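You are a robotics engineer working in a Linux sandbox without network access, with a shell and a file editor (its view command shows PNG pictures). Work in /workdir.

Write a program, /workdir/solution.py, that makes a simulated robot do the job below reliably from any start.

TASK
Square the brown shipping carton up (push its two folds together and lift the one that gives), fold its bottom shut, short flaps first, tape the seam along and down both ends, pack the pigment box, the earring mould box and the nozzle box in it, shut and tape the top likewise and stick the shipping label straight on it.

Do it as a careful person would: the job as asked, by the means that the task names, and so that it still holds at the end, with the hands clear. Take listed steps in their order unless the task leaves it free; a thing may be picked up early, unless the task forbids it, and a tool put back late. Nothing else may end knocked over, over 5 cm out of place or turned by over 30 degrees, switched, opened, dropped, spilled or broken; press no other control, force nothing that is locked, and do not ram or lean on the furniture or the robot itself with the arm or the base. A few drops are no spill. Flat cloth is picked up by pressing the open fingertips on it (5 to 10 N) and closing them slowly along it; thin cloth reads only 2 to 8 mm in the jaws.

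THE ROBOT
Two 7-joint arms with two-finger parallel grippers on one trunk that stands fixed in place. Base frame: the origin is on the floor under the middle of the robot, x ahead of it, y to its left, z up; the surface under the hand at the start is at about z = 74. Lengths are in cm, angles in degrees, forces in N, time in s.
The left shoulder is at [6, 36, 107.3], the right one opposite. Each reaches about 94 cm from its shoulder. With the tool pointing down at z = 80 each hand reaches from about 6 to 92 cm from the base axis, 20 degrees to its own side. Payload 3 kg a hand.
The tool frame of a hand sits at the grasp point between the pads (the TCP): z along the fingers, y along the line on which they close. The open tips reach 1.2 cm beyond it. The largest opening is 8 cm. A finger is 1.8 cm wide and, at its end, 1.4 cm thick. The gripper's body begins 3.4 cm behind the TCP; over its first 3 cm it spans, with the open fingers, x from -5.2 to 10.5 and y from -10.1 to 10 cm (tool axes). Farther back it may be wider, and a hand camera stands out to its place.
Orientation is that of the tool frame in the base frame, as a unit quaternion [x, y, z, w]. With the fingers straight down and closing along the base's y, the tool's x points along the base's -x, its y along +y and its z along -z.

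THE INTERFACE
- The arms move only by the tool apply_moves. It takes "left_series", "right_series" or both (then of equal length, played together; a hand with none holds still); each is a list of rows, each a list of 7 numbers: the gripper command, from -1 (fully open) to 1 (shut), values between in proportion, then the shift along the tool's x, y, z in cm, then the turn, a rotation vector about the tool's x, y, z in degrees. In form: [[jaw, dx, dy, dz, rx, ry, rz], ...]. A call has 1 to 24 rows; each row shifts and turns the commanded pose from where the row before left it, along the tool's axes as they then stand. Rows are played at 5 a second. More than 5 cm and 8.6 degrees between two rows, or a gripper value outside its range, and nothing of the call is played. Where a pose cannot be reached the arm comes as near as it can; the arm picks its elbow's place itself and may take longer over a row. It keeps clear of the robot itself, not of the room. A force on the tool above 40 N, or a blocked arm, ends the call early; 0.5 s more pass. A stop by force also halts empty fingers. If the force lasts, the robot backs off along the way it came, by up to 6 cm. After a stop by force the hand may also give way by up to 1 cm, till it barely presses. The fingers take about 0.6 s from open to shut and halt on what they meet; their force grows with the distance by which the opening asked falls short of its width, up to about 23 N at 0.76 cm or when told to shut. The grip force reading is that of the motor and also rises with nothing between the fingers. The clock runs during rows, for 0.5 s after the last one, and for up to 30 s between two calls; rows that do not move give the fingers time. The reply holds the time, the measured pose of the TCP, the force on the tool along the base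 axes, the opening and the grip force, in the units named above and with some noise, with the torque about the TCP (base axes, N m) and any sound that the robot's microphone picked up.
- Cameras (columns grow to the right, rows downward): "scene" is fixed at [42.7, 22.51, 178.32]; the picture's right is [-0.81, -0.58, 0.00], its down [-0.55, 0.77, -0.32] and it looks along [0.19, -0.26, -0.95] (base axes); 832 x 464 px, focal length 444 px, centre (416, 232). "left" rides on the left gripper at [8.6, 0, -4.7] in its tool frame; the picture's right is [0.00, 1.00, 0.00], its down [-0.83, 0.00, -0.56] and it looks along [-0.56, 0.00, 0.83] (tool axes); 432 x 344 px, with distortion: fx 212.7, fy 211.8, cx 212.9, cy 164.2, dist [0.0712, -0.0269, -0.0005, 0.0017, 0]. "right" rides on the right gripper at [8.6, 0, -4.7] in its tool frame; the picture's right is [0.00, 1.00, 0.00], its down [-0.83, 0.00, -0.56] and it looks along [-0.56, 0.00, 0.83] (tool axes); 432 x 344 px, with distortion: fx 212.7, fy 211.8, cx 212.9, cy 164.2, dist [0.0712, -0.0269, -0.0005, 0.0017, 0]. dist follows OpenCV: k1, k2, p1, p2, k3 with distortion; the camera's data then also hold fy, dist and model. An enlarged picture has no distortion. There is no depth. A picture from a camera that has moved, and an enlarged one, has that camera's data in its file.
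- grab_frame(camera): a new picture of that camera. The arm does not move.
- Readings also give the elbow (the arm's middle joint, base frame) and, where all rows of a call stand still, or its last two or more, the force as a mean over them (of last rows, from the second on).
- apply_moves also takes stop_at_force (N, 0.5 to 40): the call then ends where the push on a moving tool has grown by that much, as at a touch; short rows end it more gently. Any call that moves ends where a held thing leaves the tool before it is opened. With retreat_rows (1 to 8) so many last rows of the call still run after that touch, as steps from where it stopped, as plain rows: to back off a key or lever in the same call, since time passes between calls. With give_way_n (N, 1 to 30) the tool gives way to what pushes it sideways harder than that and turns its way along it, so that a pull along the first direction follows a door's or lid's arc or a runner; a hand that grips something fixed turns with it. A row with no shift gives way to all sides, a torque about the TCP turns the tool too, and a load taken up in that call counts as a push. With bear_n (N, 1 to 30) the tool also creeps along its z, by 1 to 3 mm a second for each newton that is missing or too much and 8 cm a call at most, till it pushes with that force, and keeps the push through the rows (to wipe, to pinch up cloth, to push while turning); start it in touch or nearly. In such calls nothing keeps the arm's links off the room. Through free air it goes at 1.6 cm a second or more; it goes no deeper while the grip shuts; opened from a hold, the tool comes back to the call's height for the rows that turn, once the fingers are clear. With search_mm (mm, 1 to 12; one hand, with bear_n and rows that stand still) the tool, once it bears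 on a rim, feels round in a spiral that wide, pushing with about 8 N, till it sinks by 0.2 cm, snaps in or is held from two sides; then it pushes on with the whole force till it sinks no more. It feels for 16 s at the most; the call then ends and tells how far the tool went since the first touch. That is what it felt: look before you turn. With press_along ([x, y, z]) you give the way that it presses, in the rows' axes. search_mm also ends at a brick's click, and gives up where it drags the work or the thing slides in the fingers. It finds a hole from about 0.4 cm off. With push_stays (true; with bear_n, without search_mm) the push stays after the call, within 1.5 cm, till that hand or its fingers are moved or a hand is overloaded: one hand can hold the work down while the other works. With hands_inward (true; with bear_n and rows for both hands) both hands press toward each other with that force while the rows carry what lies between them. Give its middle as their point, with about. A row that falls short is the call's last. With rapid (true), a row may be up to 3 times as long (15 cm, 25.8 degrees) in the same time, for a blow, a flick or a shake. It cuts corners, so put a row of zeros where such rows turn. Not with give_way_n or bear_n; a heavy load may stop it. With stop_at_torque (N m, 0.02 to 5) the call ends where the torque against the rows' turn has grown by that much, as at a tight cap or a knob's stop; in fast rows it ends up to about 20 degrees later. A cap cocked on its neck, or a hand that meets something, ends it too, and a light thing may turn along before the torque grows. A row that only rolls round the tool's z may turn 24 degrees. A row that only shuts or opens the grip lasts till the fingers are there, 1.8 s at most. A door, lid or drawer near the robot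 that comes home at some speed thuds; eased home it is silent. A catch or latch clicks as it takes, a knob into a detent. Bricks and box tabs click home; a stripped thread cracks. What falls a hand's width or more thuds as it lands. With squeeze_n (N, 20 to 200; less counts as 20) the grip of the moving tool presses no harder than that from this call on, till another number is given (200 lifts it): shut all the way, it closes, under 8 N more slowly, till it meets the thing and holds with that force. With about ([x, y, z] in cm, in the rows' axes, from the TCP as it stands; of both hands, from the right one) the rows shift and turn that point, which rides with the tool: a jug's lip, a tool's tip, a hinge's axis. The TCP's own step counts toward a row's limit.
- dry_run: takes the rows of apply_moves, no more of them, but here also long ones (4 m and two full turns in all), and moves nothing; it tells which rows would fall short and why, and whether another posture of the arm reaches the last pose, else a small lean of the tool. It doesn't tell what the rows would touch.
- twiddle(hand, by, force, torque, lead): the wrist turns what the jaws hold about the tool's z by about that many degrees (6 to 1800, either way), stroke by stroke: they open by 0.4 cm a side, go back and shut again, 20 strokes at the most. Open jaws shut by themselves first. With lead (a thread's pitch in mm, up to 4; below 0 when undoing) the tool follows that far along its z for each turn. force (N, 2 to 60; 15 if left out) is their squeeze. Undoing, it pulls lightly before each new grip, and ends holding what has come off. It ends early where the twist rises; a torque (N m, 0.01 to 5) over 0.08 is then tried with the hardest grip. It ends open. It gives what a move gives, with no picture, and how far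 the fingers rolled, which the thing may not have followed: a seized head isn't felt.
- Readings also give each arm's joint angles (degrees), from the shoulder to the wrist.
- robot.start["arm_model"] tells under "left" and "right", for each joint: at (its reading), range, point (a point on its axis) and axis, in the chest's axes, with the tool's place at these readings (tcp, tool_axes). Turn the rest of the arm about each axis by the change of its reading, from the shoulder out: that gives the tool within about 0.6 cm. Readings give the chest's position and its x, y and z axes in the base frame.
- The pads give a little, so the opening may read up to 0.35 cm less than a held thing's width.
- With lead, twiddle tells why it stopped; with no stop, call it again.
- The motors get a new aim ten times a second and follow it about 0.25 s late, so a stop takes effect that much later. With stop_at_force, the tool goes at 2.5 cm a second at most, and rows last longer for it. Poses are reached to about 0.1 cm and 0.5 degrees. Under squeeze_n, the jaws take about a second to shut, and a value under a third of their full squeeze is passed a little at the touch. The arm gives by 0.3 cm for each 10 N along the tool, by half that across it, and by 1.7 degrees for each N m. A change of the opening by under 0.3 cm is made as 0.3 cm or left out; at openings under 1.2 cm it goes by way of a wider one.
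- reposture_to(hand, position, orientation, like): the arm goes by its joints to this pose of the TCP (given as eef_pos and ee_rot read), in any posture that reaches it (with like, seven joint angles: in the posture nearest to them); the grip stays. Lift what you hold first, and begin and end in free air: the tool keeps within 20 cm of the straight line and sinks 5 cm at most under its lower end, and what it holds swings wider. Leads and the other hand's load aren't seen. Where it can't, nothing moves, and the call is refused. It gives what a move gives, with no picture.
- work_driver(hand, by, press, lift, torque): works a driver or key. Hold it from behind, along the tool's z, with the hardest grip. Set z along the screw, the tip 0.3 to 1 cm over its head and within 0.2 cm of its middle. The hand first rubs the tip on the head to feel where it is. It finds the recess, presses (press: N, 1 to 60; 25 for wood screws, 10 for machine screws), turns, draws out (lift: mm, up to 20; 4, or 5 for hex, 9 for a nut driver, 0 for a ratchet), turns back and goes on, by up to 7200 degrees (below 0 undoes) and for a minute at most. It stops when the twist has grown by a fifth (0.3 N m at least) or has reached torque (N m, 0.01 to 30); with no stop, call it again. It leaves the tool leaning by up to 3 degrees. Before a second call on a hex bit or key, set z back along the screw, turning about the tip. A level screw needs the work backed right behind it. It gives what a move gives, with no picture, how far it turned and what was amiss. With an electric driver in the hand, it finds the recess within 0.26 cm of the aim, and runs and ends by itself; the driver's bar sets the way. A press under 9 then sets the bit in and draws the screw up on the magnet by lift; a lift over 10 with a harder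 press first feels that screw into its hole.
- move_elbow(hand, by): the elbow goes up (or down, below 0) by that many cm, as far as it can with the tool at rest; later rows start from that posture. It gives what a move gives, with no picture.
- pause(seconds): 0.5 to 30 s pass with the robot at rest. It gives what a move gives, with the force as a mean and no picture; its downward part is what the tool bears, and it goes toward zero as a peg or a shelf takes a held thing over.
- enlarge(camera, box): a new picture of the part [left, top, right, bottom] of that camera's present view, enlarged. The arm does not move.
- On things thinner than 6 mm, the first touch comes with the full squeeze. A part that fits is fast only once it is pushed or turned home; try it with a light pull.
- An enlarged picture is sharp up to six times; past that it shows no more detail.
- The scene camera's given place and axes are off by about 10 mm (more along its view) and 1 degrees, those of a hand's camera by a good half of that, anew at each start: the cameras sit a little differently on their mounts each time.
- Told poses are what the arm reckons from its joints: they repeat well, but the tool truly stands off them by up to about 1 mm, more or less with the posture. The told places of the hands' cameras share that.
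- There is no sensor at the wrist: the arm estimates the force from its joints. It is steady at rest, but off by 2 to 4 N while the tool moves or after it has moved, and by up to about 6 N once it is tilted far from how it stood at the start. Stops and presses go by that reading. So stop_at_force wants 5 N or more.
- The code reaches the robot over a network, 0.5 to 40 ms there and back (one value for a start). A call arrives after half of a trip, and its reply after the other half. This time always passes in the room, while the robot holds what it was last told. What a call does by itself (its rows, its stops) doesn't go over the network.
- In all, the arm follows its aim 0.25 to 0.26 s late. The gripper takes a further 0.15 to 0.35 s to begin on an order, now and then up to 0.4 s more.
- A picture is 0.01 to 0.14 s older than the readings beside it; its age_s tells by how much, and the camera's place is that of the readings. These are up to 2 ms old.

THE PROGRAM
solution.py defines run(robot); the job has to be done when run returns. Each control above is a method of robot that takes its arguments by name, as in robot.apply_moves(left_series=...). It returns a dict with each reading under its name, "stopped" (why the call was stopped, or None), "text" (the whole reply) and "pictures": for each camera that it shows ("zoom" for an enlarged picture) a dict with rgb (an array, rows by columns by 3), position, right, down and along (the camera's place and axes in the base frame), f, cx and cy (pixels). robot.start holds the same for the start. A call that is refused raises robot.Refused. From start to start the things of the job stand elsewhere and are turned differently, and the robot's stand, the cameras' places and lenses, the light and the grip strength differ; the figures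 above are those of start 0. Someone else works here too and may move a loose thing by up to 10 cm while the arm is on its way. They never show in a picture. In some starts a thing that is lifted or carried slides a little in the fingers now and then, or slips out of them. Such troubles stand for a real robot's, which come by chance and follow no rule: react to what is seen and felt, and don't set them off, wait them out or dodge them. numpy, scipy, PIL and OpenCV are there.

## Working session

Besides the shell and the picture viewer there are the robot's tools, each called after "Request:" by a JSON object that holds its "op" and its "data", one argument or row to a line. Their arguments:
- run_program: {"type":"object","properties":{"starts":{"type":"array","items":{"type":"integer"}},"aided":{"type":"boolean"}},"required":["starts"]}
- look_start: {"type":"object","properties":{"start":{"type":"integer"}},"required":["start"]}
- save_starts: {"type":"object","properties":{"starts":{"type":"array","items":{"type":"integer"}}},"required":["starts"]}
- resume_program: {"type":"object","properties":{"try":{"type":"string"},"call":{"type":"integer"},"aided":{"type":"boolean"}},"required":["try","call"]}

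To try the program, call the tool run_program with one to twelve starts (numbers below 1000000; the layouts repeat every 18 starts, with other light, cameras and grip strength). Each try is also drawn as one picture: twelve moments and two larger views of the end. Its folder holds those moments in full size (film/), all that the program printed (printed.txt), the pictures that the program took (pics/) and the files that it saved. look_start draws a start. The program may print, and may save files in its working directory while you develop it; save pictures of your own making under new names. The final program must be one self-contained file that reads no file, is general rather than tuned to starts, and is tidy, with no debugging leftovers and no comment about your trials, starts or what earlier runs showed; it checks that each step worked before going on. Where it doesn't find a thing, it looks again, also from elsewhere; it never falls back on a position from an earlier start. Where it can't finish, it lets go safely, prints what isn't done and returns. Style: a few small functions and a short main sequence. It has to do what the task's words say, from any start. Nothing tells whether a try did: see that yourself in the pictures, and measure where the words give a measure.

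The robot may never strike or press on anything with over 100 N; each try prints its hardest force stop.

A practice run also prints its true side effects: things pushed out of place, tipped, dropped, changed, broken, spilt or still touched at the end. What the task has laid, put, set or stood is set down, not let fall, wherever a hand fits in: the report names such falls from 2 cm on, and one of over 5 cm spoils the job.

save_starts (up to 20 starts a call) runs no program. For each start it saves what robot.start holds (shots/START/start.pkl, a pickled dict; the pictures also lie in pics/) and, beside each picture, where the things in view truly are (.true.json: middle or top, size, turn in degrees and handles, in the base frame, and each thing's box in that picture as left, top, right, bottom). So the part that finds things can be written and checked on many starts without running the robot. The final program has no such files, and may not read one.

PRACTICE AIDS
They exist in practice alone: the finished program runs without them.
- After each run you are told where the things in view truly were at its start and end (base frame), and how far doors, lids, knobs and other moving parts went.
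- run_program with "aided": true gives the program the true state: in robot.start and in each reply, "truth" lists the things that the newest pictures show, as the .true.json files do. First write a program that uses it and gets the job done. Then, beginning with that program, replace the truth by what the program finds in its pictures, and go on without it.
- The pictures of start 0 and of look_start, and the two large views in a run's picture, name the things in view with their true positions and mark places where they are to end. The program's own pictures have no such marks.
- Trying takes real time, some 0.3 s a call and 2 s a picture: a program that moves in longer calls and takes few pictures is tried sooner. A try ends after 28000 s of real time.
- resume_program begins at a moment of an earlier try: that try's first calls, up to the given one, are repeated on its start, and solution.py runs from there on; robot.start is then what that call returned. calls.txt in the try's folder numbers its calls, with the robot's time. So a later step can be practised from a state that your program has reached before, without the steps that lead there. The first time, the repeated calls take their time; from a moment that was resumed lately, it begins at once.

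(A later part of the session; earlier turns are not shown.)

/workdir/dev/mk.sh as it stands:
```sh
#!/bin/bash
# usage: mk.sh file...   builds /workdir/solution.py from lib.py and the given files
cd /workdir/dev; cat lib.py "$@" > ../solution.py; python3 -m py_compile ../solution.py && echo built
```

Request:
{"op": "resume_program", "data": {
  "try": "067_start4",
  "call": 159,
  "aided": true
}}

```text
start 4: the program ran to its end; ended at 520 s after 125 calls; force stops 1, the hardest at 45 N; side effects: none; picture: runs/070_start4/film.png
truly, at the start (base frame, cm): brown shipping carton middle [58.5, -15.3, 74.2], turned -77.0 degrees; pigment box middle [83.0, -12.2, 75.7], turned 79.0 degrees; brown shipping carton inside top [54.2, -16.3, 81.3], turned -77.0 degrees; earring mould box middle [85.4, -32.0, 75.5], turned -9.0 degrees; nozzle box middle [79.3, -2.0, 75.4], turned -169.0 degrees; shipping label middle [66.6, 38.1, 81.5], turned -64.0 degrees; brown shipping carton back bottom flap middle [53.1, -30.8, 75.1], turned to 0.0 degrees (shut 90.0, open 0.0); brown shipping carton back wall middle [61.6, -29.0, 75.1], turned to 178.0 degrees (shut 90.0, open 0.0); brown shipping carton back top flap middle [70.0, -27.1, 75.1], turned to 0.0 degrees (shut 90.0, open 0.0); brown shipping carton front bottom flap middle [50.1, -17.2, 74.2], turned to 0.0 degrees (shut 90.0, open 0.0); brown shipping carton left bottom flap middle [49.8, -14.2, 74.8], turned to 0.0 degrees (shut 90.0, open 0.0); brown shipping carton left wall middle [57.9, -12.4, 74.8], turned to 2.0 degrees (shut 90.0, open 0.0); red tape gun middle [68.0, 17.7, 76.9], turned -4.0 degrees; brown shipping carton front top flap middle [67.0, -13.4, 74.2], turned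 to 0.0 degrees (shut 90.0, open 0.0); brown shipping carton left top flap middle [65.9, -10.6, 74.8], turned to 0.0 degrees (shut 90.0, open 0.0); label feeder middle [69.8, 39.6, 77.7], turned -64.0 degrees
truly, at the end (base frame, cm): brown shipping carton middle [57.9, -9.3, 86.1], turned -159.0 degrees; pigment box middle [83.0, -12.2, 75.7], turned 79.0 degrees; brown shipping carton inside top [60.4, -16.0, 90.6], turned -159.0 degrees; earring mould box middle [85.4, -32.0, 75.5], turned -9.0 degrees; nozzle box middle [79.3, -2.0, 75.4], turned -169.0 degrees; shipping label middle [66.6, 38.1, 81.5], turned -64.0 degrees; brown shipping carton right wall middle [50.8, -19.7, 86.1], turned to 89.1 degrees (shut 90.0, open 0.0); brown shipping carton right bottom flap middle [54.2, -18.5, 90.8], turned to 90.0 degrees (shut 90.0, open 0.0)
truly, parts that move: brown shipping carton back bottom flap turns from 90 (shut) to 0 (open) degrees: 0 at the start, 0 to 90.3 on the way, 90.3 at the end; brown shipping carton back wall turns from 90 (shut) to 0 (open) degrees: 178 at the start, 90.9 to 178 on the way, 90.9 at the end; brown shipping carton back top flap turns from 90 (shut) to 0 (open) degrees: 0 at the start, 0 to 2.9 on the way, 1.2 at the end; brown shipping carton front bottom flap turns from 90 (shut) to 0 (open) degrees: 0 at the start, 0 to 90.3 on the way, 90.3 at the end; brown shipping carton left bottom flap turns from 90 (shut) to 0 (open) degrees: 0 at the start, 0 to 90 on the way, 90 at the end; brown shipping carton left wall turns from 90 (shut) to 0 (open) degrees: 2 at the start, 2 to 89.1 on the way, 89.1 at the end; brown shipping carton front top flap turns from 90 (shut) to 0 (open) degrees: 0 at the start, -0.7 to 1.1 on the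 way, 0.9 at the end; brown shipping carton left top flap turns from 90 (shut) to 0 (open) degrees: 0 at the start, 0 to 0 on the way, -0 at the end
Trying to tape the bottom: a move was stopped: stopped in row 5 (right hand): the held thing left the tool; the commanded pose is now the measured one
Trying to tape the bottom: the tape gun has moved
Trying to tape the bottom: a move was stopped: stopped in row 3 (right hand): the force on the tool passed its limit at 45 N (the readings are from after the stop); the commanded pose is now the measured one
Trying to tape the bottom: a move was stopped: stopped in row 21 (right hand): the held thing left the tool; the commanded pose is now the measured one
FAILED tape the bottom
```

```bash
cd /workdir/runs/070_start4; grep -v "^   \. .*lay_tape.*[^pe]$" log.txt | grep -v "^Trying" | cut -c1-150
```

```text
== 8 tape the bottom call 159 t 265
  L1 tape gu q0.96 [68 18 -4] err [0.04 0.03 0.04] 
   . 167 rise:230  stopped in row 5 (right hand): the held thing left the tool; the commanded pose is now the measured one
  L2 carton q0.82 [ 59 -17  20  88  52  81  51  78] err [-0.05 -0.24 -0.26] BBF=50 BW=91 FBF=50 LBF=88 LW=89 RBF=88 RW=89
  L3 tape gu q0.77 [69 15 12] err [ 0.04 -0.02  0.12] 
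  L4 carton q0.83 [ 59 -17  20  88  52  83  51  79] err [-0.05 -0.25 -0.27] BBF=50 BW=91 FBF=50 LBF=88 LW=89 RBF=88 RW=89
  L5 tape gu q0.93 [69 15 12] err [ 0.04  0.03 -0.25] 
   . 200 tape_seam:930 r[-1  1 -5]
   . 201 measure_grip:858 r[-2  1 -4]
   . 203 measure_grip:858 r[-2  2 -5]
  L6 grip q0.70 roller [-17.38  -3.28   5.51] true [-17.37  -3.36   5.52]
     roller 205 [14.02  0.03  8.1 ] F [-1.   2.4 -5. ]
  L7 carton q0.80 [ 60 -17  20  90  51  89  53  75] err [ 0.12 -0.17 -0.43] BBF=50 BW=91 FBF=50 LBF=88 LW=89 RBF=88 RW=89
     roller 208 [13.44  0.03 -4.33] F [-1.6  1.6 -4.4]
     roller 209 [13.43  0.07 -4.32] F [-0.4  2.1 -5.2]
     roller 210 [13.44  0.06 -4.3 ] F [-1.4  1.9 -5. ]
   . 211 lay_tape:891 l[ 0  1 20] r[ 4  2 -5] heard: rip
     roller 211 [11.4  -0.02 -4.17] F [ 4.5  0.7 -4.7]
   . 212 lay_tape:892 l[ 0  1 20] r[ 4  2 -4] heard: rip
     roller 212 [11.4  -0.01 -0.98] F [ 4.2  0.3 -3.9]
   . 213 lay_tape:894 l[ 1  1 20] r[0 2 6] heard: rip, rip
     roller 213 [6.25 0.13 1.22] F [1.  1.6 5.5]
     roller 214 [6.2  0.14 1.23] F [0.5 1.8 6.4]
     roller 215 [6.2  0.12 1.23] F [-0.1  1.3  7.1]
     roller 216 [ 6.19 -0.    1.21] F [ 0.2 -0.3  5.9]
   . 217 lay_tape:898 l[-3  0 24] r[2 1 7] heard: rip
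     roller 217 [3.22 0.1  1.2 ] F [1.8 0.3 6.6]
   . 218 lay_tape:899 l[-3  0 24] heard: rip, rip
     roller 218 [-2.62  0.09  1.17] F [ 1.2 -0.6  1. ]
   . 219 lay_tape:900 l[-3  0 24] heard: rip, rip
     roller 219 [-9.46 -0.01  1.09] F [-2.9  0.1  1. ]
   . 220 lay_tape:901 l[ 0  1 24] r[-17  -4  16] heard: rip
     roller 220 [-11.75  -0.01  -0.97] F [-17.6   1.7  15.6]
     roller 221 [-11.08   0.    -0.95] F [-24.7  -1.   18.3]
   . 222 lay_tape:903 l[2 2 6] r[-4 -1 -2] stopped in row 3 (right hand): the force on the tool passed its limit at 45 N (the readings are from after 
     roller 222 [-10.95  -0.02  -0.94] F [-4.3  0.4 -2.4]
   . 226 put_gun_back:919 r[-3  0 -4] heard: snap
  L8 carton q0.87 [ 60 -16  20  88  80  89  76  86] err [-0.13 -0.29 -0.72] BBF=90 BW=91 FBF=90 LBF=90 LW=89 RBF=90 RW=89
  L9 tape gu q0.94 [68 18 -4] err [0.04 0.02 0.04] 
   . 246 rise:230 r[ 0 -1 -6]
   . 247 tape_seam:930 r[-1  0 -6]
   . 248 measure_grip:858 r[-1  1 -6]
   . 250 measure_grip:858 r[-2  1 -5]
  L10 grip q0.70 roller [-17.46  -3.28   5.53] true [-17.32  -3.25   5.67]
     roller 252 [14.   -0.05  8.18] F [-1.3  1.2 -6.3]
  L11 carton q0.85 [ 60 -16  20  90  88  89  83  86] err [ 0.06 -0.1  -1.23] BBF=90 BW=91 FBF=90 LBF=90 LW=89 RBF=90 RW=89
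     roller 255 [13.52 -0.13 -4.18] F [-1.9  0.9 -4.7]
     roller 256 [13.52  0.   -4.17] F [ 0.6  1.5 -4. ]
     roller 257 [13.49  0.01 -4.15] F [-0.3 -0.9 -4.4]
   . 258 lay_tape:891 l[ 0  1 17] r[ 6  1 -7] heard: rip
     roller 258 [11.36  0.09 -4.18] F [ 6.1 -0.7 -7. ]
   . 259 lay_tape:892 l[ 0  1 17] r[ 2  1 -7] heard: rip
     roller 259 [11.35  0.04 -0.93] F [ 1.6  0.2 -7.1]
   . 260 lay_tape:894 l[ 0  1 16] r[1 2 5] heard: rip, rip
     roller 260 [6.1  0.2  1.16] F [1.2 1.2 5.3]
     roller 261 [6.05 0.25 1.16] F [0.9 1.9 6.3]
     roller 262 [6.03 0.2  1.16] F [0.5 1.9 6.8]
     roller 263 [6.   0.15 1.16] F [0.2 0.2 5. ]
   . 264 lay_tape:898 l[-2  2 23] heard: rip
     roller 264 [3.08 0.22 1.17] F [1.3 0.5 2. ]
   . 265 lay_tape:899 l[-2  2 23] heard: rip, rip
     roller 265 [-2.79  0.11  1.09] F [-0.1  1.7  1.8]
   . 266 lay_tape:900 l[-2  2 23] heard: rip, rip
     roller 266 [-9.55  0.19  1.05] F [-1.9  0.5 -0.2]
     roller 267 [-11.92   0.18  -1.94] F [-1.6  1.3 -4.7]
   . 268 lay_tape:902 l[ 0  2 22] r[-10  -2  -2] heard: rip
     roller 268 [-11.63   0.17  -2.22] F [-10.4   1.4  -2.1]
   . 269 lay_tape:903 l[ 0  2 22] r[-9 -2 -2] heard: rip
     roller 269 [-11.61   0.27  -5.63] F [-9.7  0.9 -2.5]
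     roller 270 [-11.53   0.21  -5.59] F [-10.4  -0.2  -3.6]
     roller 271 [-11.51   0.26  -5.55] F [-9.6  0.4 -4.3]
   . 272 lay_tape:907 l[ 1  1 22] r[-10  -2  -5] heard: snap
     roller 272 [-11.54   0.22  -5.52] F [-9.8  1.6 -5.4]
     roller 273 [-15.96   0.14   2.97] F [-1.1  1.1 -5.7]
   . 274 rise:230 r[-3  0 -5]
   . 275 travel:235 r[-2  1 -4]
   . 276 reposture:241 r[-1  0 -5]
   . 277 put_gun_back:919  heard: thud stopped in row 21 (right hand): the held thing left the tool; the commanded pose is now the measured one
FAILED tape the bottom
```

```bash
cd /workdir && ls && wc -l src/*.py && cat src/mk.sh && cat dev/from.sh && cat src/10_geometry.py
```

```text
__pycache__
dev
pics
runs
shots
solution.py
src
start0
  140 src/10_geometry.py
  121 src/20_motion.py
  231 src/30_vision.py
   82 src/40_bench.py
  241 src/50_steps.py
  121 src/60_tape.py
  118 src/70_pack.py
   47 src/90_main.py
 1101 total
#!/bin/bash
# mk.sh            : final build
# mk.sh 'python'   : dev build with hooks and that line appended
cd /workdir/src; cat [0-9]*.py > ../solution.py
if [ $# -gt 0 ]; then cat ../dev/hook.py >> ../solution.py; echo "$1" >> ../solution.py; fi
python3 -m py_compile ../solution.py && wc -l ../solution.py; python3 -m pyflakes ../solution.py 2>/dev/null | grep -v "unused\|redefinition" | head
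#!/bin/bash
# from.sh RUN STEP [extra python]: dev build that resumes at that step
f=$(ls -d /workdir/runs/$1*)/state$(printf %02d $2).json
/workdir/src/mk.sh "TRIES=4; DEV.update(first=$2, state=$(cat $f)); $3"; echo "resume $(basename $(dirname $f)) call $(python3 -c "import json;print(json.load(open('$f'))['call'])")"
"""Squares up, folds, tapes, packs and labels a shipping carton with two arms.

Lengths are in cm and angles in degrees. The scene camera tells roughly where things are; the
hand cameras, calibrated on the flat carton, measure them by fitting models to their outlines.
"""
import contextlib
import itertools
import re
from collections import namedtuple

import cv2
import numpy as np
from scipy.spatial import cKDTree
from scipy.spatial.transform import Rotation

X, Y, Z = np.eye(3)
TABLE = 74.0
HANDS = ('left', 'right')
CAMERAS = (*HANDS, 'scene')
SIDE = {'left': 1, 'right': -1}
SHOULDER = {'left': np.array([6, 36, 107.3]), 'right': np.array([6, -36, 107.3])}
CAMERA = np.array([8.6, 0, -4.7])       # in the tool frame, as are the next two
TIP = np.array([0, 0, 1.2])
TIP_EDGE = np.array([-0.9, 0, 1.2])
SAFE = TABLE + 33                       # hands travel at this height
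TRIES = 6

LONG, SHORT, FLAP, CARD = 20.0, 14.0, 7.1, 0.36
HALF_WALL = 5.05                        # of a long wall; the short ones are one card lower at each end
FLAPS = {'skew': 3, 'right': 4, 'far': 5, 'left': 6, 'near': 7}     # where these angles stand in the carton's place
CLAMPING = {'left': [30, 40, 0, 110, 120, 60], 'right': [0, 45, 0, 100, 70, 95]}    # joints, hands facing each other
TIPPING = (245, 335)                    # the hands' roll before and after they tip the carton up
HANDLE = np.array([-4.2, -1.77, 2.9])   # where the tape gun is gripped, in its own frame
ROLLER = np.array([14.15, -5.05, 2.9])
BOXES = {'pigment box': ('yellow', (9, 4.5, 3.5)), 'earring mould box': ('teal', (8.5, 4.8, 3)),
         'nozzle box': ('red', (7, 4, 2.8))}

Pose = namedtuple('Pose', 'at axes gap')


class Trouble(Exception):
    """A step did not go as planned."""


def require(condition, complaint):
    if not condition:
        raise Trouble(complaint)


# ---------------------------------------------------------------------------------- geometry

def sin(angle):
    return np.sin(np.radians(angle))


def cos(angle):
    return np.cos(np.radians(angle))


def unit(vector):
    return vector / max(np.linalg.norm(vector), 1e-9)


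def heading(angle):
    return np.array([cos(angle), sin(angle), 0])


def bearing(vector):
    return np.degrees(np.arctan2(vector[1], vector[0]))


def turned(vector):
    """The rotation matrix of a rotation vector."""
    return Rotation.from_rotvec(vector, degrees=True).as_matrix()


def turn_of(matrix):
    return Rotation.from_matrix(matrix).as_rotvec(degrees=True)


def frame(z, x):
    z = unit(z)
    x = unit(x - z * (x @ z))
    return np.column_stack([x, np.cross(z, x), z])


def leaning(side, angle=0):
    """Tool axes pointing down, with the camera on the given side and the wrist leaning that way."""
    return frame(-cos(angle) * Z - sin(angle) * side, side)


def touching(point, axes, gap, tip=TIP):
    return Pose(point - axes @ tip, axes, gap)


def shifted(pose, by):
    return pose._replace(at=pose.at + by)


def block(low, high, origin=np.zeros(3), axes=np.eye(3)):
    return origin + np.array(list(itertools.product(*zip(low, high)))) @ np.array(axes)


def disc(x, y, radius, low, high):
    return np.array([[x, y, z] + radius * heading(a) for z in (low, high) for a in range(0, 360, 15)])


def arm_spheres(hand, pose):
    """Centres and radii of spheres round the hand and forearm, and the wrist's distance from the shoulder."""
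    parts = [(0, side * (pose.gap / 2 + 0.7), z, 1.0) for side in (1, -1) for z in (0.3, -1, -2.3)]
    parts += [(0, y, z, 2.5) for y in (-7.8, -4, 0, 4, 7.8) for z in (-5.8, -8.5)]
    parts += [(9, 0, -6.9, 2.5), (5, 0, -9, 2), (-4, 0, -6.4, 2.2)] + [(0, 0, z, 5.2) for z in (-14, -19, -24)]
    parts = np.array(parts)
    wrist = pose.at - 20.7 * pose.axes[:, 2]
    wrist = wrist + 8.8 * frame(pose.axes[:, 2], SHOULDER[hand] - wrist)[:, 0]
    stretch = np.linalg.norm(SHOULDER[hand] - wrist)
    up, _, back = frame(SHOULDER[hand] - wrist, Z).T
    bend = np.arccos(min(1, (stretch ** 2 + 39.3 ** 2 - 32.7 ** 2) / (2 * 39.3 * stretch)))
    forearm = wrist + np.outer([0, 7, 14, 21, 28], np.cos(bend) * back + np.sin(bend) * up)
    return np.vstack([pose.at + parts[:, :3] @ pose.axes.T, forearm]), np.r_[parts[:, 3], [6] * 5], stretch


def point_cloud(solids):
    return cKDTree(np.vstack([np.linspace(a, b, 13) for solid in solids
                              for a, b in itertools.combinations(solid[::max(1, len(solid) // 16)], 2)]))


def margin(cloud, **poses):
    """The least room that these poses (hand=list) leave to the cloud and to the limit of the arm's reach."""
    least = np.inf
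    for hand in poses:
        for pose in poses[hand]:
            centres, radii, stretch = arm_spheres(hand, pose)
            least = min(least, 71.2 - stretch, np.min(cloud.query(centres)[0] - radii))
    return least


def choose(options, room, enough=1.0):
    """The first option that has enough room, or else the roomiest."""
    return max(options, key=lambda option: min(room(option), enough))
```

```bash
cd /workdir && cat src/20_motion.py src/30_vision.py
```

```text
# ------------------------------------------------------------------------------------ motion

def blend(hand, first, last):
    """Tool axes as a function of the part of the way, never twisting through the wrist's dead zone."""
    if max(first[2, 2], last[2, 2]) > -0.6:
        return lambda part: first @ turned(part * turn_of(first.T @ last))

    def attitude(axes):
        lean = unit(np.cross(-Z, axes[:, 2])) * np.degrees(np.arccos(min(1, -axes[2, 2])))
        least = -95 if hand == 'left' else 72
        return lean + Z * ((bearing(turned(-lean) @ axes[:, 0]) - least) % 360 + least)

    def axes_at(part, start=attitude(first), end=attitude(last)):
        now = start + part * (end - start)
        return turned(now * [1, 1, 0]) @ leaning(heading(now[2]))
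    return axes_at


class Arms:
    """Moves the hands through poses in the base frame and keeps the latest readings."""

    def __init__(self, robot):
        self.robot, self.readings, self.sounds = robot, robot.start, []
        self.aim = {hand: self.pose(hand) for hand in HANDS}

    def pose(self, hand):
        axes = Rotation.from_quat(self.readings[hand + '_ee_rot']).as_matrix()
        return Pose(np.array(self.readings[hand + '_eef_pos']), axes, self.readings[hand + '_finger_gap'])

    def force(self, hand):
        return np.array(self.readings[hand + '_ft_force'])

    def settle(self, *hands):
        """Take the measured pose as the one from which the next rows count."""
        for hand in hands:
            self.aim[hand] = self.pose(hand)._replace(gap=self.aim[hand].gap)

    def note(self, reply):
        self.readings = reply
        for line in re.findall('heard: (.*)', reply['text']):
            self.sounds += re.findall(r'\w+', line)

    def wait(self, seconds):
        self.note(self.robot.pause(seconds=seconds))

    def move(self, step=4.0, hold=0, left=None, right=None, **options):
        """Lead the hands in step through their poses; tells whether a touch (stop_at_force) ended it."""
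        ways = {hand: [self.aim[hand]] + ([way] if isinstance(way, Pose) else list(way))
                for hand, way in zip(HANDS, (left, right)) if way is not None}
        paths = {hand: [] for hand in ways}
        for i in range(1, max(map(len, ways.values()))):
            legs = {hand: (way[min(i - 1, len(way) - 1)], way[min(i, len(way) - 1)]) for hand, way in ways.items()}
            axes = {hand: blend(hand, a.axes, b.axes) for hand, (a, b) in legs.items()}
            swing = max(np.linalg.norm(turn_of(at(part).T @ at(part + 0.1)))
                        for at in axes.values() for part in (0, 0.45, 0.9)) * 10
            length = max(np.linalg.norm(b.at - a.at) for a, b in legs.values())
            count = max(1, int(np.ceil(max(length / step, swing / 7.5) - 1e-6)))
            for hand, (a, b) in legs.items():
                paths[hand] += [Pose(a.at + part * (b.at - a.at), axes[hand](part), b.gap)
                                for part in np.arange(1, count + 1) / count]
        paths = {hand: path + path[-1:] * hold for hand, path in paths.items()}
        return any(self.play({hand: path[i:i + 24] for hand, path in paths.items()}, options)
                   for i in range(0, max(map(len, paths.values())), 24))

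    def play(self, paths, options):
        series = {}
        for hand, path in paths.items():
            series[hand + '_series'] = [
                [float(np.clip(1 - b.gap / 4, -1, 1)), *map(float, a.axes.T @ (b.at - a.at)),
                 *map(float, turn_of(a.axes.T @ b.axes))] for a, b in zip([self.aim[hand]] + path, path)]
        self.note(self.robot.apply_moves(**series, **options))
        self.aim.update({hand: path[-1] for hand, path in paths.items()})
        stopped = self.readings['stopped']
        short = [hand for hand in paths if hand + ' hand out of reach' in self.readings['text']]
        misses = [np.linalg.norm(self.pose(hand).at - self.aim[hand].at) for hand in short]
        self.settle(*(paths if stopped else short))
        require(max(misses, default=0) < 1, 'a hand could not get where it had to')
        require(not stopped or 'stop_at_force' in options, f'a move was stopped: {stopped}')
        return bool(stopped)

    def grip(self, hand, gap, **options):
        self.move(**{hand: self.aim[hand]._replace(gap=gap)}, hold=4, **options)
        return self.pose(hand).gap

    def rise(self, *hands):
        low = {hand: shifted(self.aim[hand], Z * (SAFE - self.aim[hand].at[2]))
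               for hand in hands if self.aim[hand].at[2] < SAFE - 3}
        if low:
            self.move(**low)

    def travel(self, **goals):
        """Go up, across and down to these poses."""
        self.rise(*goals)
        self.move(hold=1, **{hand: [shifted(pose, Z * max(0, SAFE - pose.at[2])), pose] for hand, pose in goals.items()})
        self.settle(*goals)

    def reposture(self, hand, pose, like):
        """Go by the joints to a pose in free air, in the posture nearest to these angles."""
        require(self.pose(hand).at[2] > SAFE - 10, f'the {hand} hand does not come free')
        self.note(self.robot.reposture_to(hand=hand, position=pose.at.tolist(), like=like,
                                          orientation=Rotation.from_matrix(pose.axes).as_quat().tolist()))
        self.settle(hand)

    def retire(self, **goals):
        """Travel to poses in free air and take the usual posture there, with the elbow up."""
        with contextlib.suppress(Trouble):
            self.travel(**goals)
        for hand, pose in goals.items():
            self.reposture(hand, pose, [0, 0, 0, 130, 0, 50, -45])


def both(pairs):
    """A list of (left, right) poses as the arguments of Arms.move."""
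    return dict(zip(HANDS, map(list, zip(*pairs))))


def viewpoint(target, side, distance, slope):
    """The pose from which a hand's camera looks down at the target from that side."""
    return touching(target + distance * (cos(slope) * side + sin(slope) * Z), leaning(side, 56 - slope), 8, CAMERA)


# ------------------------------------------------------------------------------------ vision

HUES = {'card': (32, 11, 0.24), 'yellow': (48, 11, 0.4), 'teal': (185, 28, 0.3),   # hue, its range, least saturation
        'red': (4, 14, 0.42), 'warm': (16, 26, 0.5)}


class View:
    """A picture without distortion or colour cast, its camera, and the part that the robot hides."""

    def __init__(self, picture, error, spheres):
        self.raw = np.array(picture['position']), np.column_stack([picture[key] for key in ('right', 'down', 'along')])
        self.focal = np.array([picture['f'], picture.get('fy', picture['f'])])
        self.middle = np.array([picture['cx'], picture['cy']])
        self.error, self.tints = error, {}
        lens = np.array([[self.focal[0], 0, self.middle[0]], [0, self.focal[1], self.middle[1]], [0, 0, 1]])
        image = np.dstack([picture['rgb'] / 255, np.ones(picture['rgb'].shape[:2])]).astype(np.float32)
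        image = cv2.undistort(image, lens, np.array(picture.get('dist', np.zeros(5)), float))
        rgb, self.known = image[..., :3], image[..., 3] > 0.99
        rows, columns = np.indices(self.known.shape)
        rays = np.dstack([(columns - self.middle[0]) / self.focal[0], (rows - self.middle[1]) / self.focal[1], rows * 0 + 1])
        rays /= np.linalg.norm(rays, axis=2, keepdims=True)
        for centre, radius in zip(self.local(spheres[0]), spheres[1] + 0.4):
            if np.linalg.norm(centre) > radius + 3:
                self.known &= rays @ centre < np.sqrt(centre @ centre - radius ** 2)
        grey = rgb[self.known & (rgb.min(2) > 0.8 * rgb.max(2)) & (rgb.min(2) > 0.25) & (rgb.max(2) < 0.98)]
        white = np.median(grey, 0) if len(grey) > 500 else np.full(3, 0.6)
        self.rgb = (rgb / white).astype(np.float32)

    def eye(self, error=None):
        """The camera's place and axes, given the error of its mount (a shift and a turn)."""
        error = self.error if error is None else error
        return self.raw[0] + self.raw[1] @ error[:3], self.raw[1] @ turned(error[3:])

    def local(self, points, error=None):
        place, axes = self.eye(error)
        return (points - place) @ axes

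    def project(self, points, error=None):
        local = self.local(points, error)
        return local[..., :2] / np.maximum(local[..., 2:], 1) * self.focal + self.middle

    def sample(self, colour, pixels):
        """How far each of these pixels has the colour (0 to 1), or NaN where that can't be seen."""
        if colour not in self.tints:
            hue, saturation, value = np.moveaxis(cv2.cvtColor(self.rgb, cv2.COLOR_RGB2HSV), 2, 0)
            if colour in HUES:
                middle, span, least = HUES[colour]
                tint = np.clip((saturation * value / (value + 0.05) - least) / 0.16 + 0.5, 0, 1)
                tint *= np.clip((span - abs((hue - middle + 180) % 360 - 180)) / 5, 0, 1)
            else:
                tint = np.clip((value - 0.55) / 0.4, 0, 1) * (saturation < 0.25)
                tint = tint if colour == 'white' else np.clip((0.65 - value) / 0.2, 0, 1)
            self.tints[colour] = np.where(self.known, tint, np.nan).astype(np.float32)
        return cv2.remap(self.tints[colour], pixels.astype(np.float32), None, cv2.INTER_LINEAR,
                         borderMode=cv2.BORDER_CONSTANT, borderValue=np.nan)


class Thing:
    """A model made of convex parts. Its place is x, y and yaw, followed by the angles of its joints."""

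    def __init__(self, name, colour, parts, *angles):
        self.name, self.colour, self.parts = name, colour, parts
        self.place = np.array([58, 0, *angles], float)

    @property
    def at(self):
        return np.array([*self.place[:2], TABLE])

    @property
    def axes(self):
        return turned(self.place[2] * Z).T

    def solids(self, place=None):
        x, y, yaw, *joints = self.place if place is None else place
        axes = turned(yaw * Z).T
        return [part @ axes + [x, y, TABLE] for part in self.parts(*joints)]


def outline(shapes):
    """Points on the outline of a union of convex shapes, as weights of their corners, and the normals there."""
    corners, hulls, weights, normals, first = np.vstack(shapes), [], [], [], 0
    for shape in shapes:
        hull = first + cv2.convexHull(shape.astype(np.float32), returnPoints=False)[:, 0]
        first += len(shape)
        sides = corners[np.roll(hull, -1)] - corners[hull]
        outward = np.array([unit(side[::-1] * [1, -1]) for side in sides])
        hulls.append((outward, np.sum(outward * corners[hull], 1)))
        for a, b, side, normal in zip(hull, np.roll(hull, -1), sides, outward):
            count = min(int(np.linalg.norm(side) / 4 + 0.5), 60)
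            parts = np.zeros((count, len(corners)))
            parts[:, b] = (np.arange(count) + 0.5) / max(count, 1)
            parts[:, a] = 1 - parts[:, b]
            weights.append(parts)
            normals.append(np.tile(normal, (count, 1)))
    weights, normals = np.vstack(weights), np.vstack(normals)
    beyond = [weights @ corners + away * normals for away in (0.5, 3)]
    free = np.all([np.max(points @ outward.T - limits, 1) > 0 for outward, limits in hulls for points in beyond], 0)
    return weights[free], normals[free]


def edge_offsets(view, colour, points, normals, reach):
    """How far along each normal the colour ends (NaN where it doesn't), and which points can be seen at all."""
    steps = np.arange(-reach - 2, reach + 3)
    profile = view.sample(colour, points[:, None] + steps[:, None] * normals[:, None])
    drop = np.nan_to_num(profile[:, :-4] + profile[:, 1:-3] - profile[:, 3:-1] - profile[:, 4:]) / 2
    best = np.argmax(np.where(drop > 0.5, drop - 0.4 * abs(steps[2:-2]) / reach, -1), 1)
    around = np.take_along_axis(profile, best[:, None] + np.arange(5), 1)
    level = (around - around[:, 4:]) / np.maximum(around[:, :1] - around[:, 4:], 0.3)
    offsets = steps[best] + np.clip(level, 0, 1).sum(1) - 0.5
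    found = np.take_along_axis(drop, best[:, None], 1)[:, 0] > 0.5
    return np.where(found, offsets, np.nan), np.isfinite(profile[:, reach:reach + 5]).all(1)


def fit(views, colour, shapes, start, spread):
    """Adjust parameters until shapes(parameters, view) has the outline seen; gives them and the part that fits."""
    values, spread = np.array(start, float), np.array(spread, float)
    for reach in (18, 14, 10, 7, 4, 3, 3):
        slopes, misses = [np.zeros((0, len(values)))], [np.zeros(0)]
        for view in views:
            drawn = shapes(values, view)
            corners, (weights, normals) = np.vstack(drawn), outline(drawn)
            if len(weights):
                offsets, visible = edge_offsets(view, colour, weights @ corners, normals, reach)
                moves = [np.vstack(shapes(values + nudge, view)) - corners for nudge in np.diag(spread / 100)]
                slopes.append(100 * np.transpose([np.sum(weights @ move * normals, 1) for move in moves])[visible])
                misses.append(offsets[visible])
        slopes, misses = np.vstack(slopes), np.concatenate(misses)
        quality = np.sum(abs(misses) < 1.5) / max(len(misses), 25)
        slopes, misses = slopes[np.isfinite(misses)], misses[np.isfinite(misses)]
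        change = np.zeros(len(values))
        for scale in np.geomspace(reach, max(0.8, reach / 5), 6):
            weighted = slopes.T / (1 + ((misses - slopes @ change) / scale) ** 2) ** 2
            change = np.linalg.solve(weighted @ slopes + 4 * np.eye(len(values)),
                                     weighted @ misses - 4 * (values - start) / spread)
        values = values + change * spread
    return values, quality


def search(thing, views, guess, within, turns):
    """The place near the guess where the thing's outline best frames its colour."""
    cell, level = 0.5, np.mean(np.vstack(thing.solids())[:, 2])
    half = int((within + 30) / cell)
    steps = cell * np.stack(np.meshgrid(*[np.arange(-half, half + 1)] * 2), -1)
    plane = np.dstack([steps + guess[:2], np.full(steps.shape[:2], level)])
    seen = [np.nan_to_num(view.sample(thing.colour, view.project(plane)), nan=0.2) for view in views]
    best, best_score = guess, 0
    for turn in turns:
        place, scores = guess + turn * np.eye(len(guess))[2], 0
        for view, image in zip(views, seen):
            eye, inside = view.eye()[0], np.zeros((141, 141), np.uint8)
            for solid in thing.solids(place):
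                shadow = eye + (solid - eye) * (eye[2] - level) / np.maximum(eye[2] - solid[:, 2:], 1)
                cv2.fillConvexPoly(inside, cv2.convexHull(np.int32((shadow[:, :2] - guess[:2]) / cell + 70.5)), 1)
            ring = cv2.dilate(inside, np.ones((9, 9))) - inside
            scores += cv2.filter2D(image, -1, inside / inside.sum() - ring / max(ring.sum(), 1)) / len(views)
        scores[np.linalg.norm(steps, axis=2) > within] = 0
        if scores.max() > best_score:
            best, best_score = place, scores.max()
            best[:2] += steps[np.unravel_index(scores.argmax(), scores.shape)]
    return best


def locate(thing, views, expected=None, within=13, turns=range(-42, 43, 7)):
    """Measure the thing's place anew, near where it was or is expected; tells whether it was found."""
    def shapes(place, view):
        return [view.project(solid) for solid in thing.solids(place)]
    starts = [thing.place] if expected is None else [expected, thing.place]
    starts += [search(thing, views, search(thing, views, start, within, turns), 4, (-4, 0, 4)) for start in starts]
    spread = [3, 3, 10] + [15] * (len(thing.place) - 3)
    place, quality = max((fit(views, thing.colour, shapes, start, spread) for start in starts), key=lambda pair: pair[1])
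    if quality > 0.5:
        thing.place = place
    return quality > 0.5


def mount_errors(carton, views):
    """The error of each camera's mount, from views (camera: list) of the flat carton."""
    first = {view: 3 + 6 * number for number, camera in enumerate(views) for view in views[camera]}

    def shapes(values, view):
        return [view.project(solid, values[first[view]:][:6]) for solid in carton.solids([*values[:3], *carton.place[3:]])]
    values, quality = fit(first, 'card', shapes, np.r_[carton.place[:3], np.zeros(18)], [3, 3, 5] + [1] * 12 + [2] * 6)
    require(quality > 0.85, 'the views of the flat carton disagree')
    carton.place[:3] = values[:3]
    return dict(zip(views, values[3:].reshape(3, 6)))


# -------------------------------------------------------------------------------- the things

def tube(skew, flaps, other_end):
    """The carton's panels about its middle. Flaps (right, far, left, near) stand at 0 and are shut at 90."""
    ends = np.array([[-1, -1], [1, -1], [1, 1], [-1, 1]]) @ np.array([LONG / 2 * X, SHORT / 2 * heading(skew)])
    panels = []
    for start, end, flap, half in zip(ends, np.roll(ends, -1, 0), flaps, [HALF_WALL, HALF_WALL - CARD] * 2):
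        width, along = np.linalg.norm(end - start), unit(end - start)
        out = np.cross(along, Z)
        panels.append(block((0, 0, -half), (width, CARD, half), start, (along, out, Z)))
        for up, angle in ((Z, flap), (-Z, other_end)):
            axes = along, cos(angle) * up - sin(angle) * out, sin(angle) * up + cos(angle) * out
            panels.append(block((0.3, 0, -CARD / 2), (width - 0.3, FLAP, CARD / 2), start + CARD / 2 * out + half * up, axes))
    return panels


def lying_carton(skew):
    """About the middle of the wall that it lies on, with x toward the fold that lifts."""
    middle = [SHORT / 2 * cos(skew), 0, CARD + SHORT / 2 * sin(skew)]
    return [panel @ np.array([X, Z, -Y]) + middle for panel in tube(skew, [0] * 4, 0)]


def carton_on_flaps(skew, *flaps):
    return [panel + (HALF_WALL + 7.05) * Z for panel in tube(skew, flaps, 0)]


def carton_on_bottom(skew, *flaps):
    return [panel + (HALF_WALL + CARD / 2) * Z for panel in tube(skew, flaps, 90)]


def gun_handle(front):
    section = [(y * wide, z * high) for wide, high in ((1.05, 1.05), (0.65, 1.45)) for y in (1, -1) for z in (1, -1)]
    return np.array([[x, HANDLE[1] + y, HANDLE[2] + z] for x in (-15.15, front) for y, z in section])


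def tape_gun():
    """The red handle and hub of the gun, lying on its side with its nose along x."""
    return [gun_handle(-2.2), disc(3.7, 0.88, 3.65, 5.3, 5.5)]


def cuboid(length, width, top, bottom=0):
    return lambda: [block((-length / 2, -width / 2, bottom), (length / 2, width / 2, top))]
```

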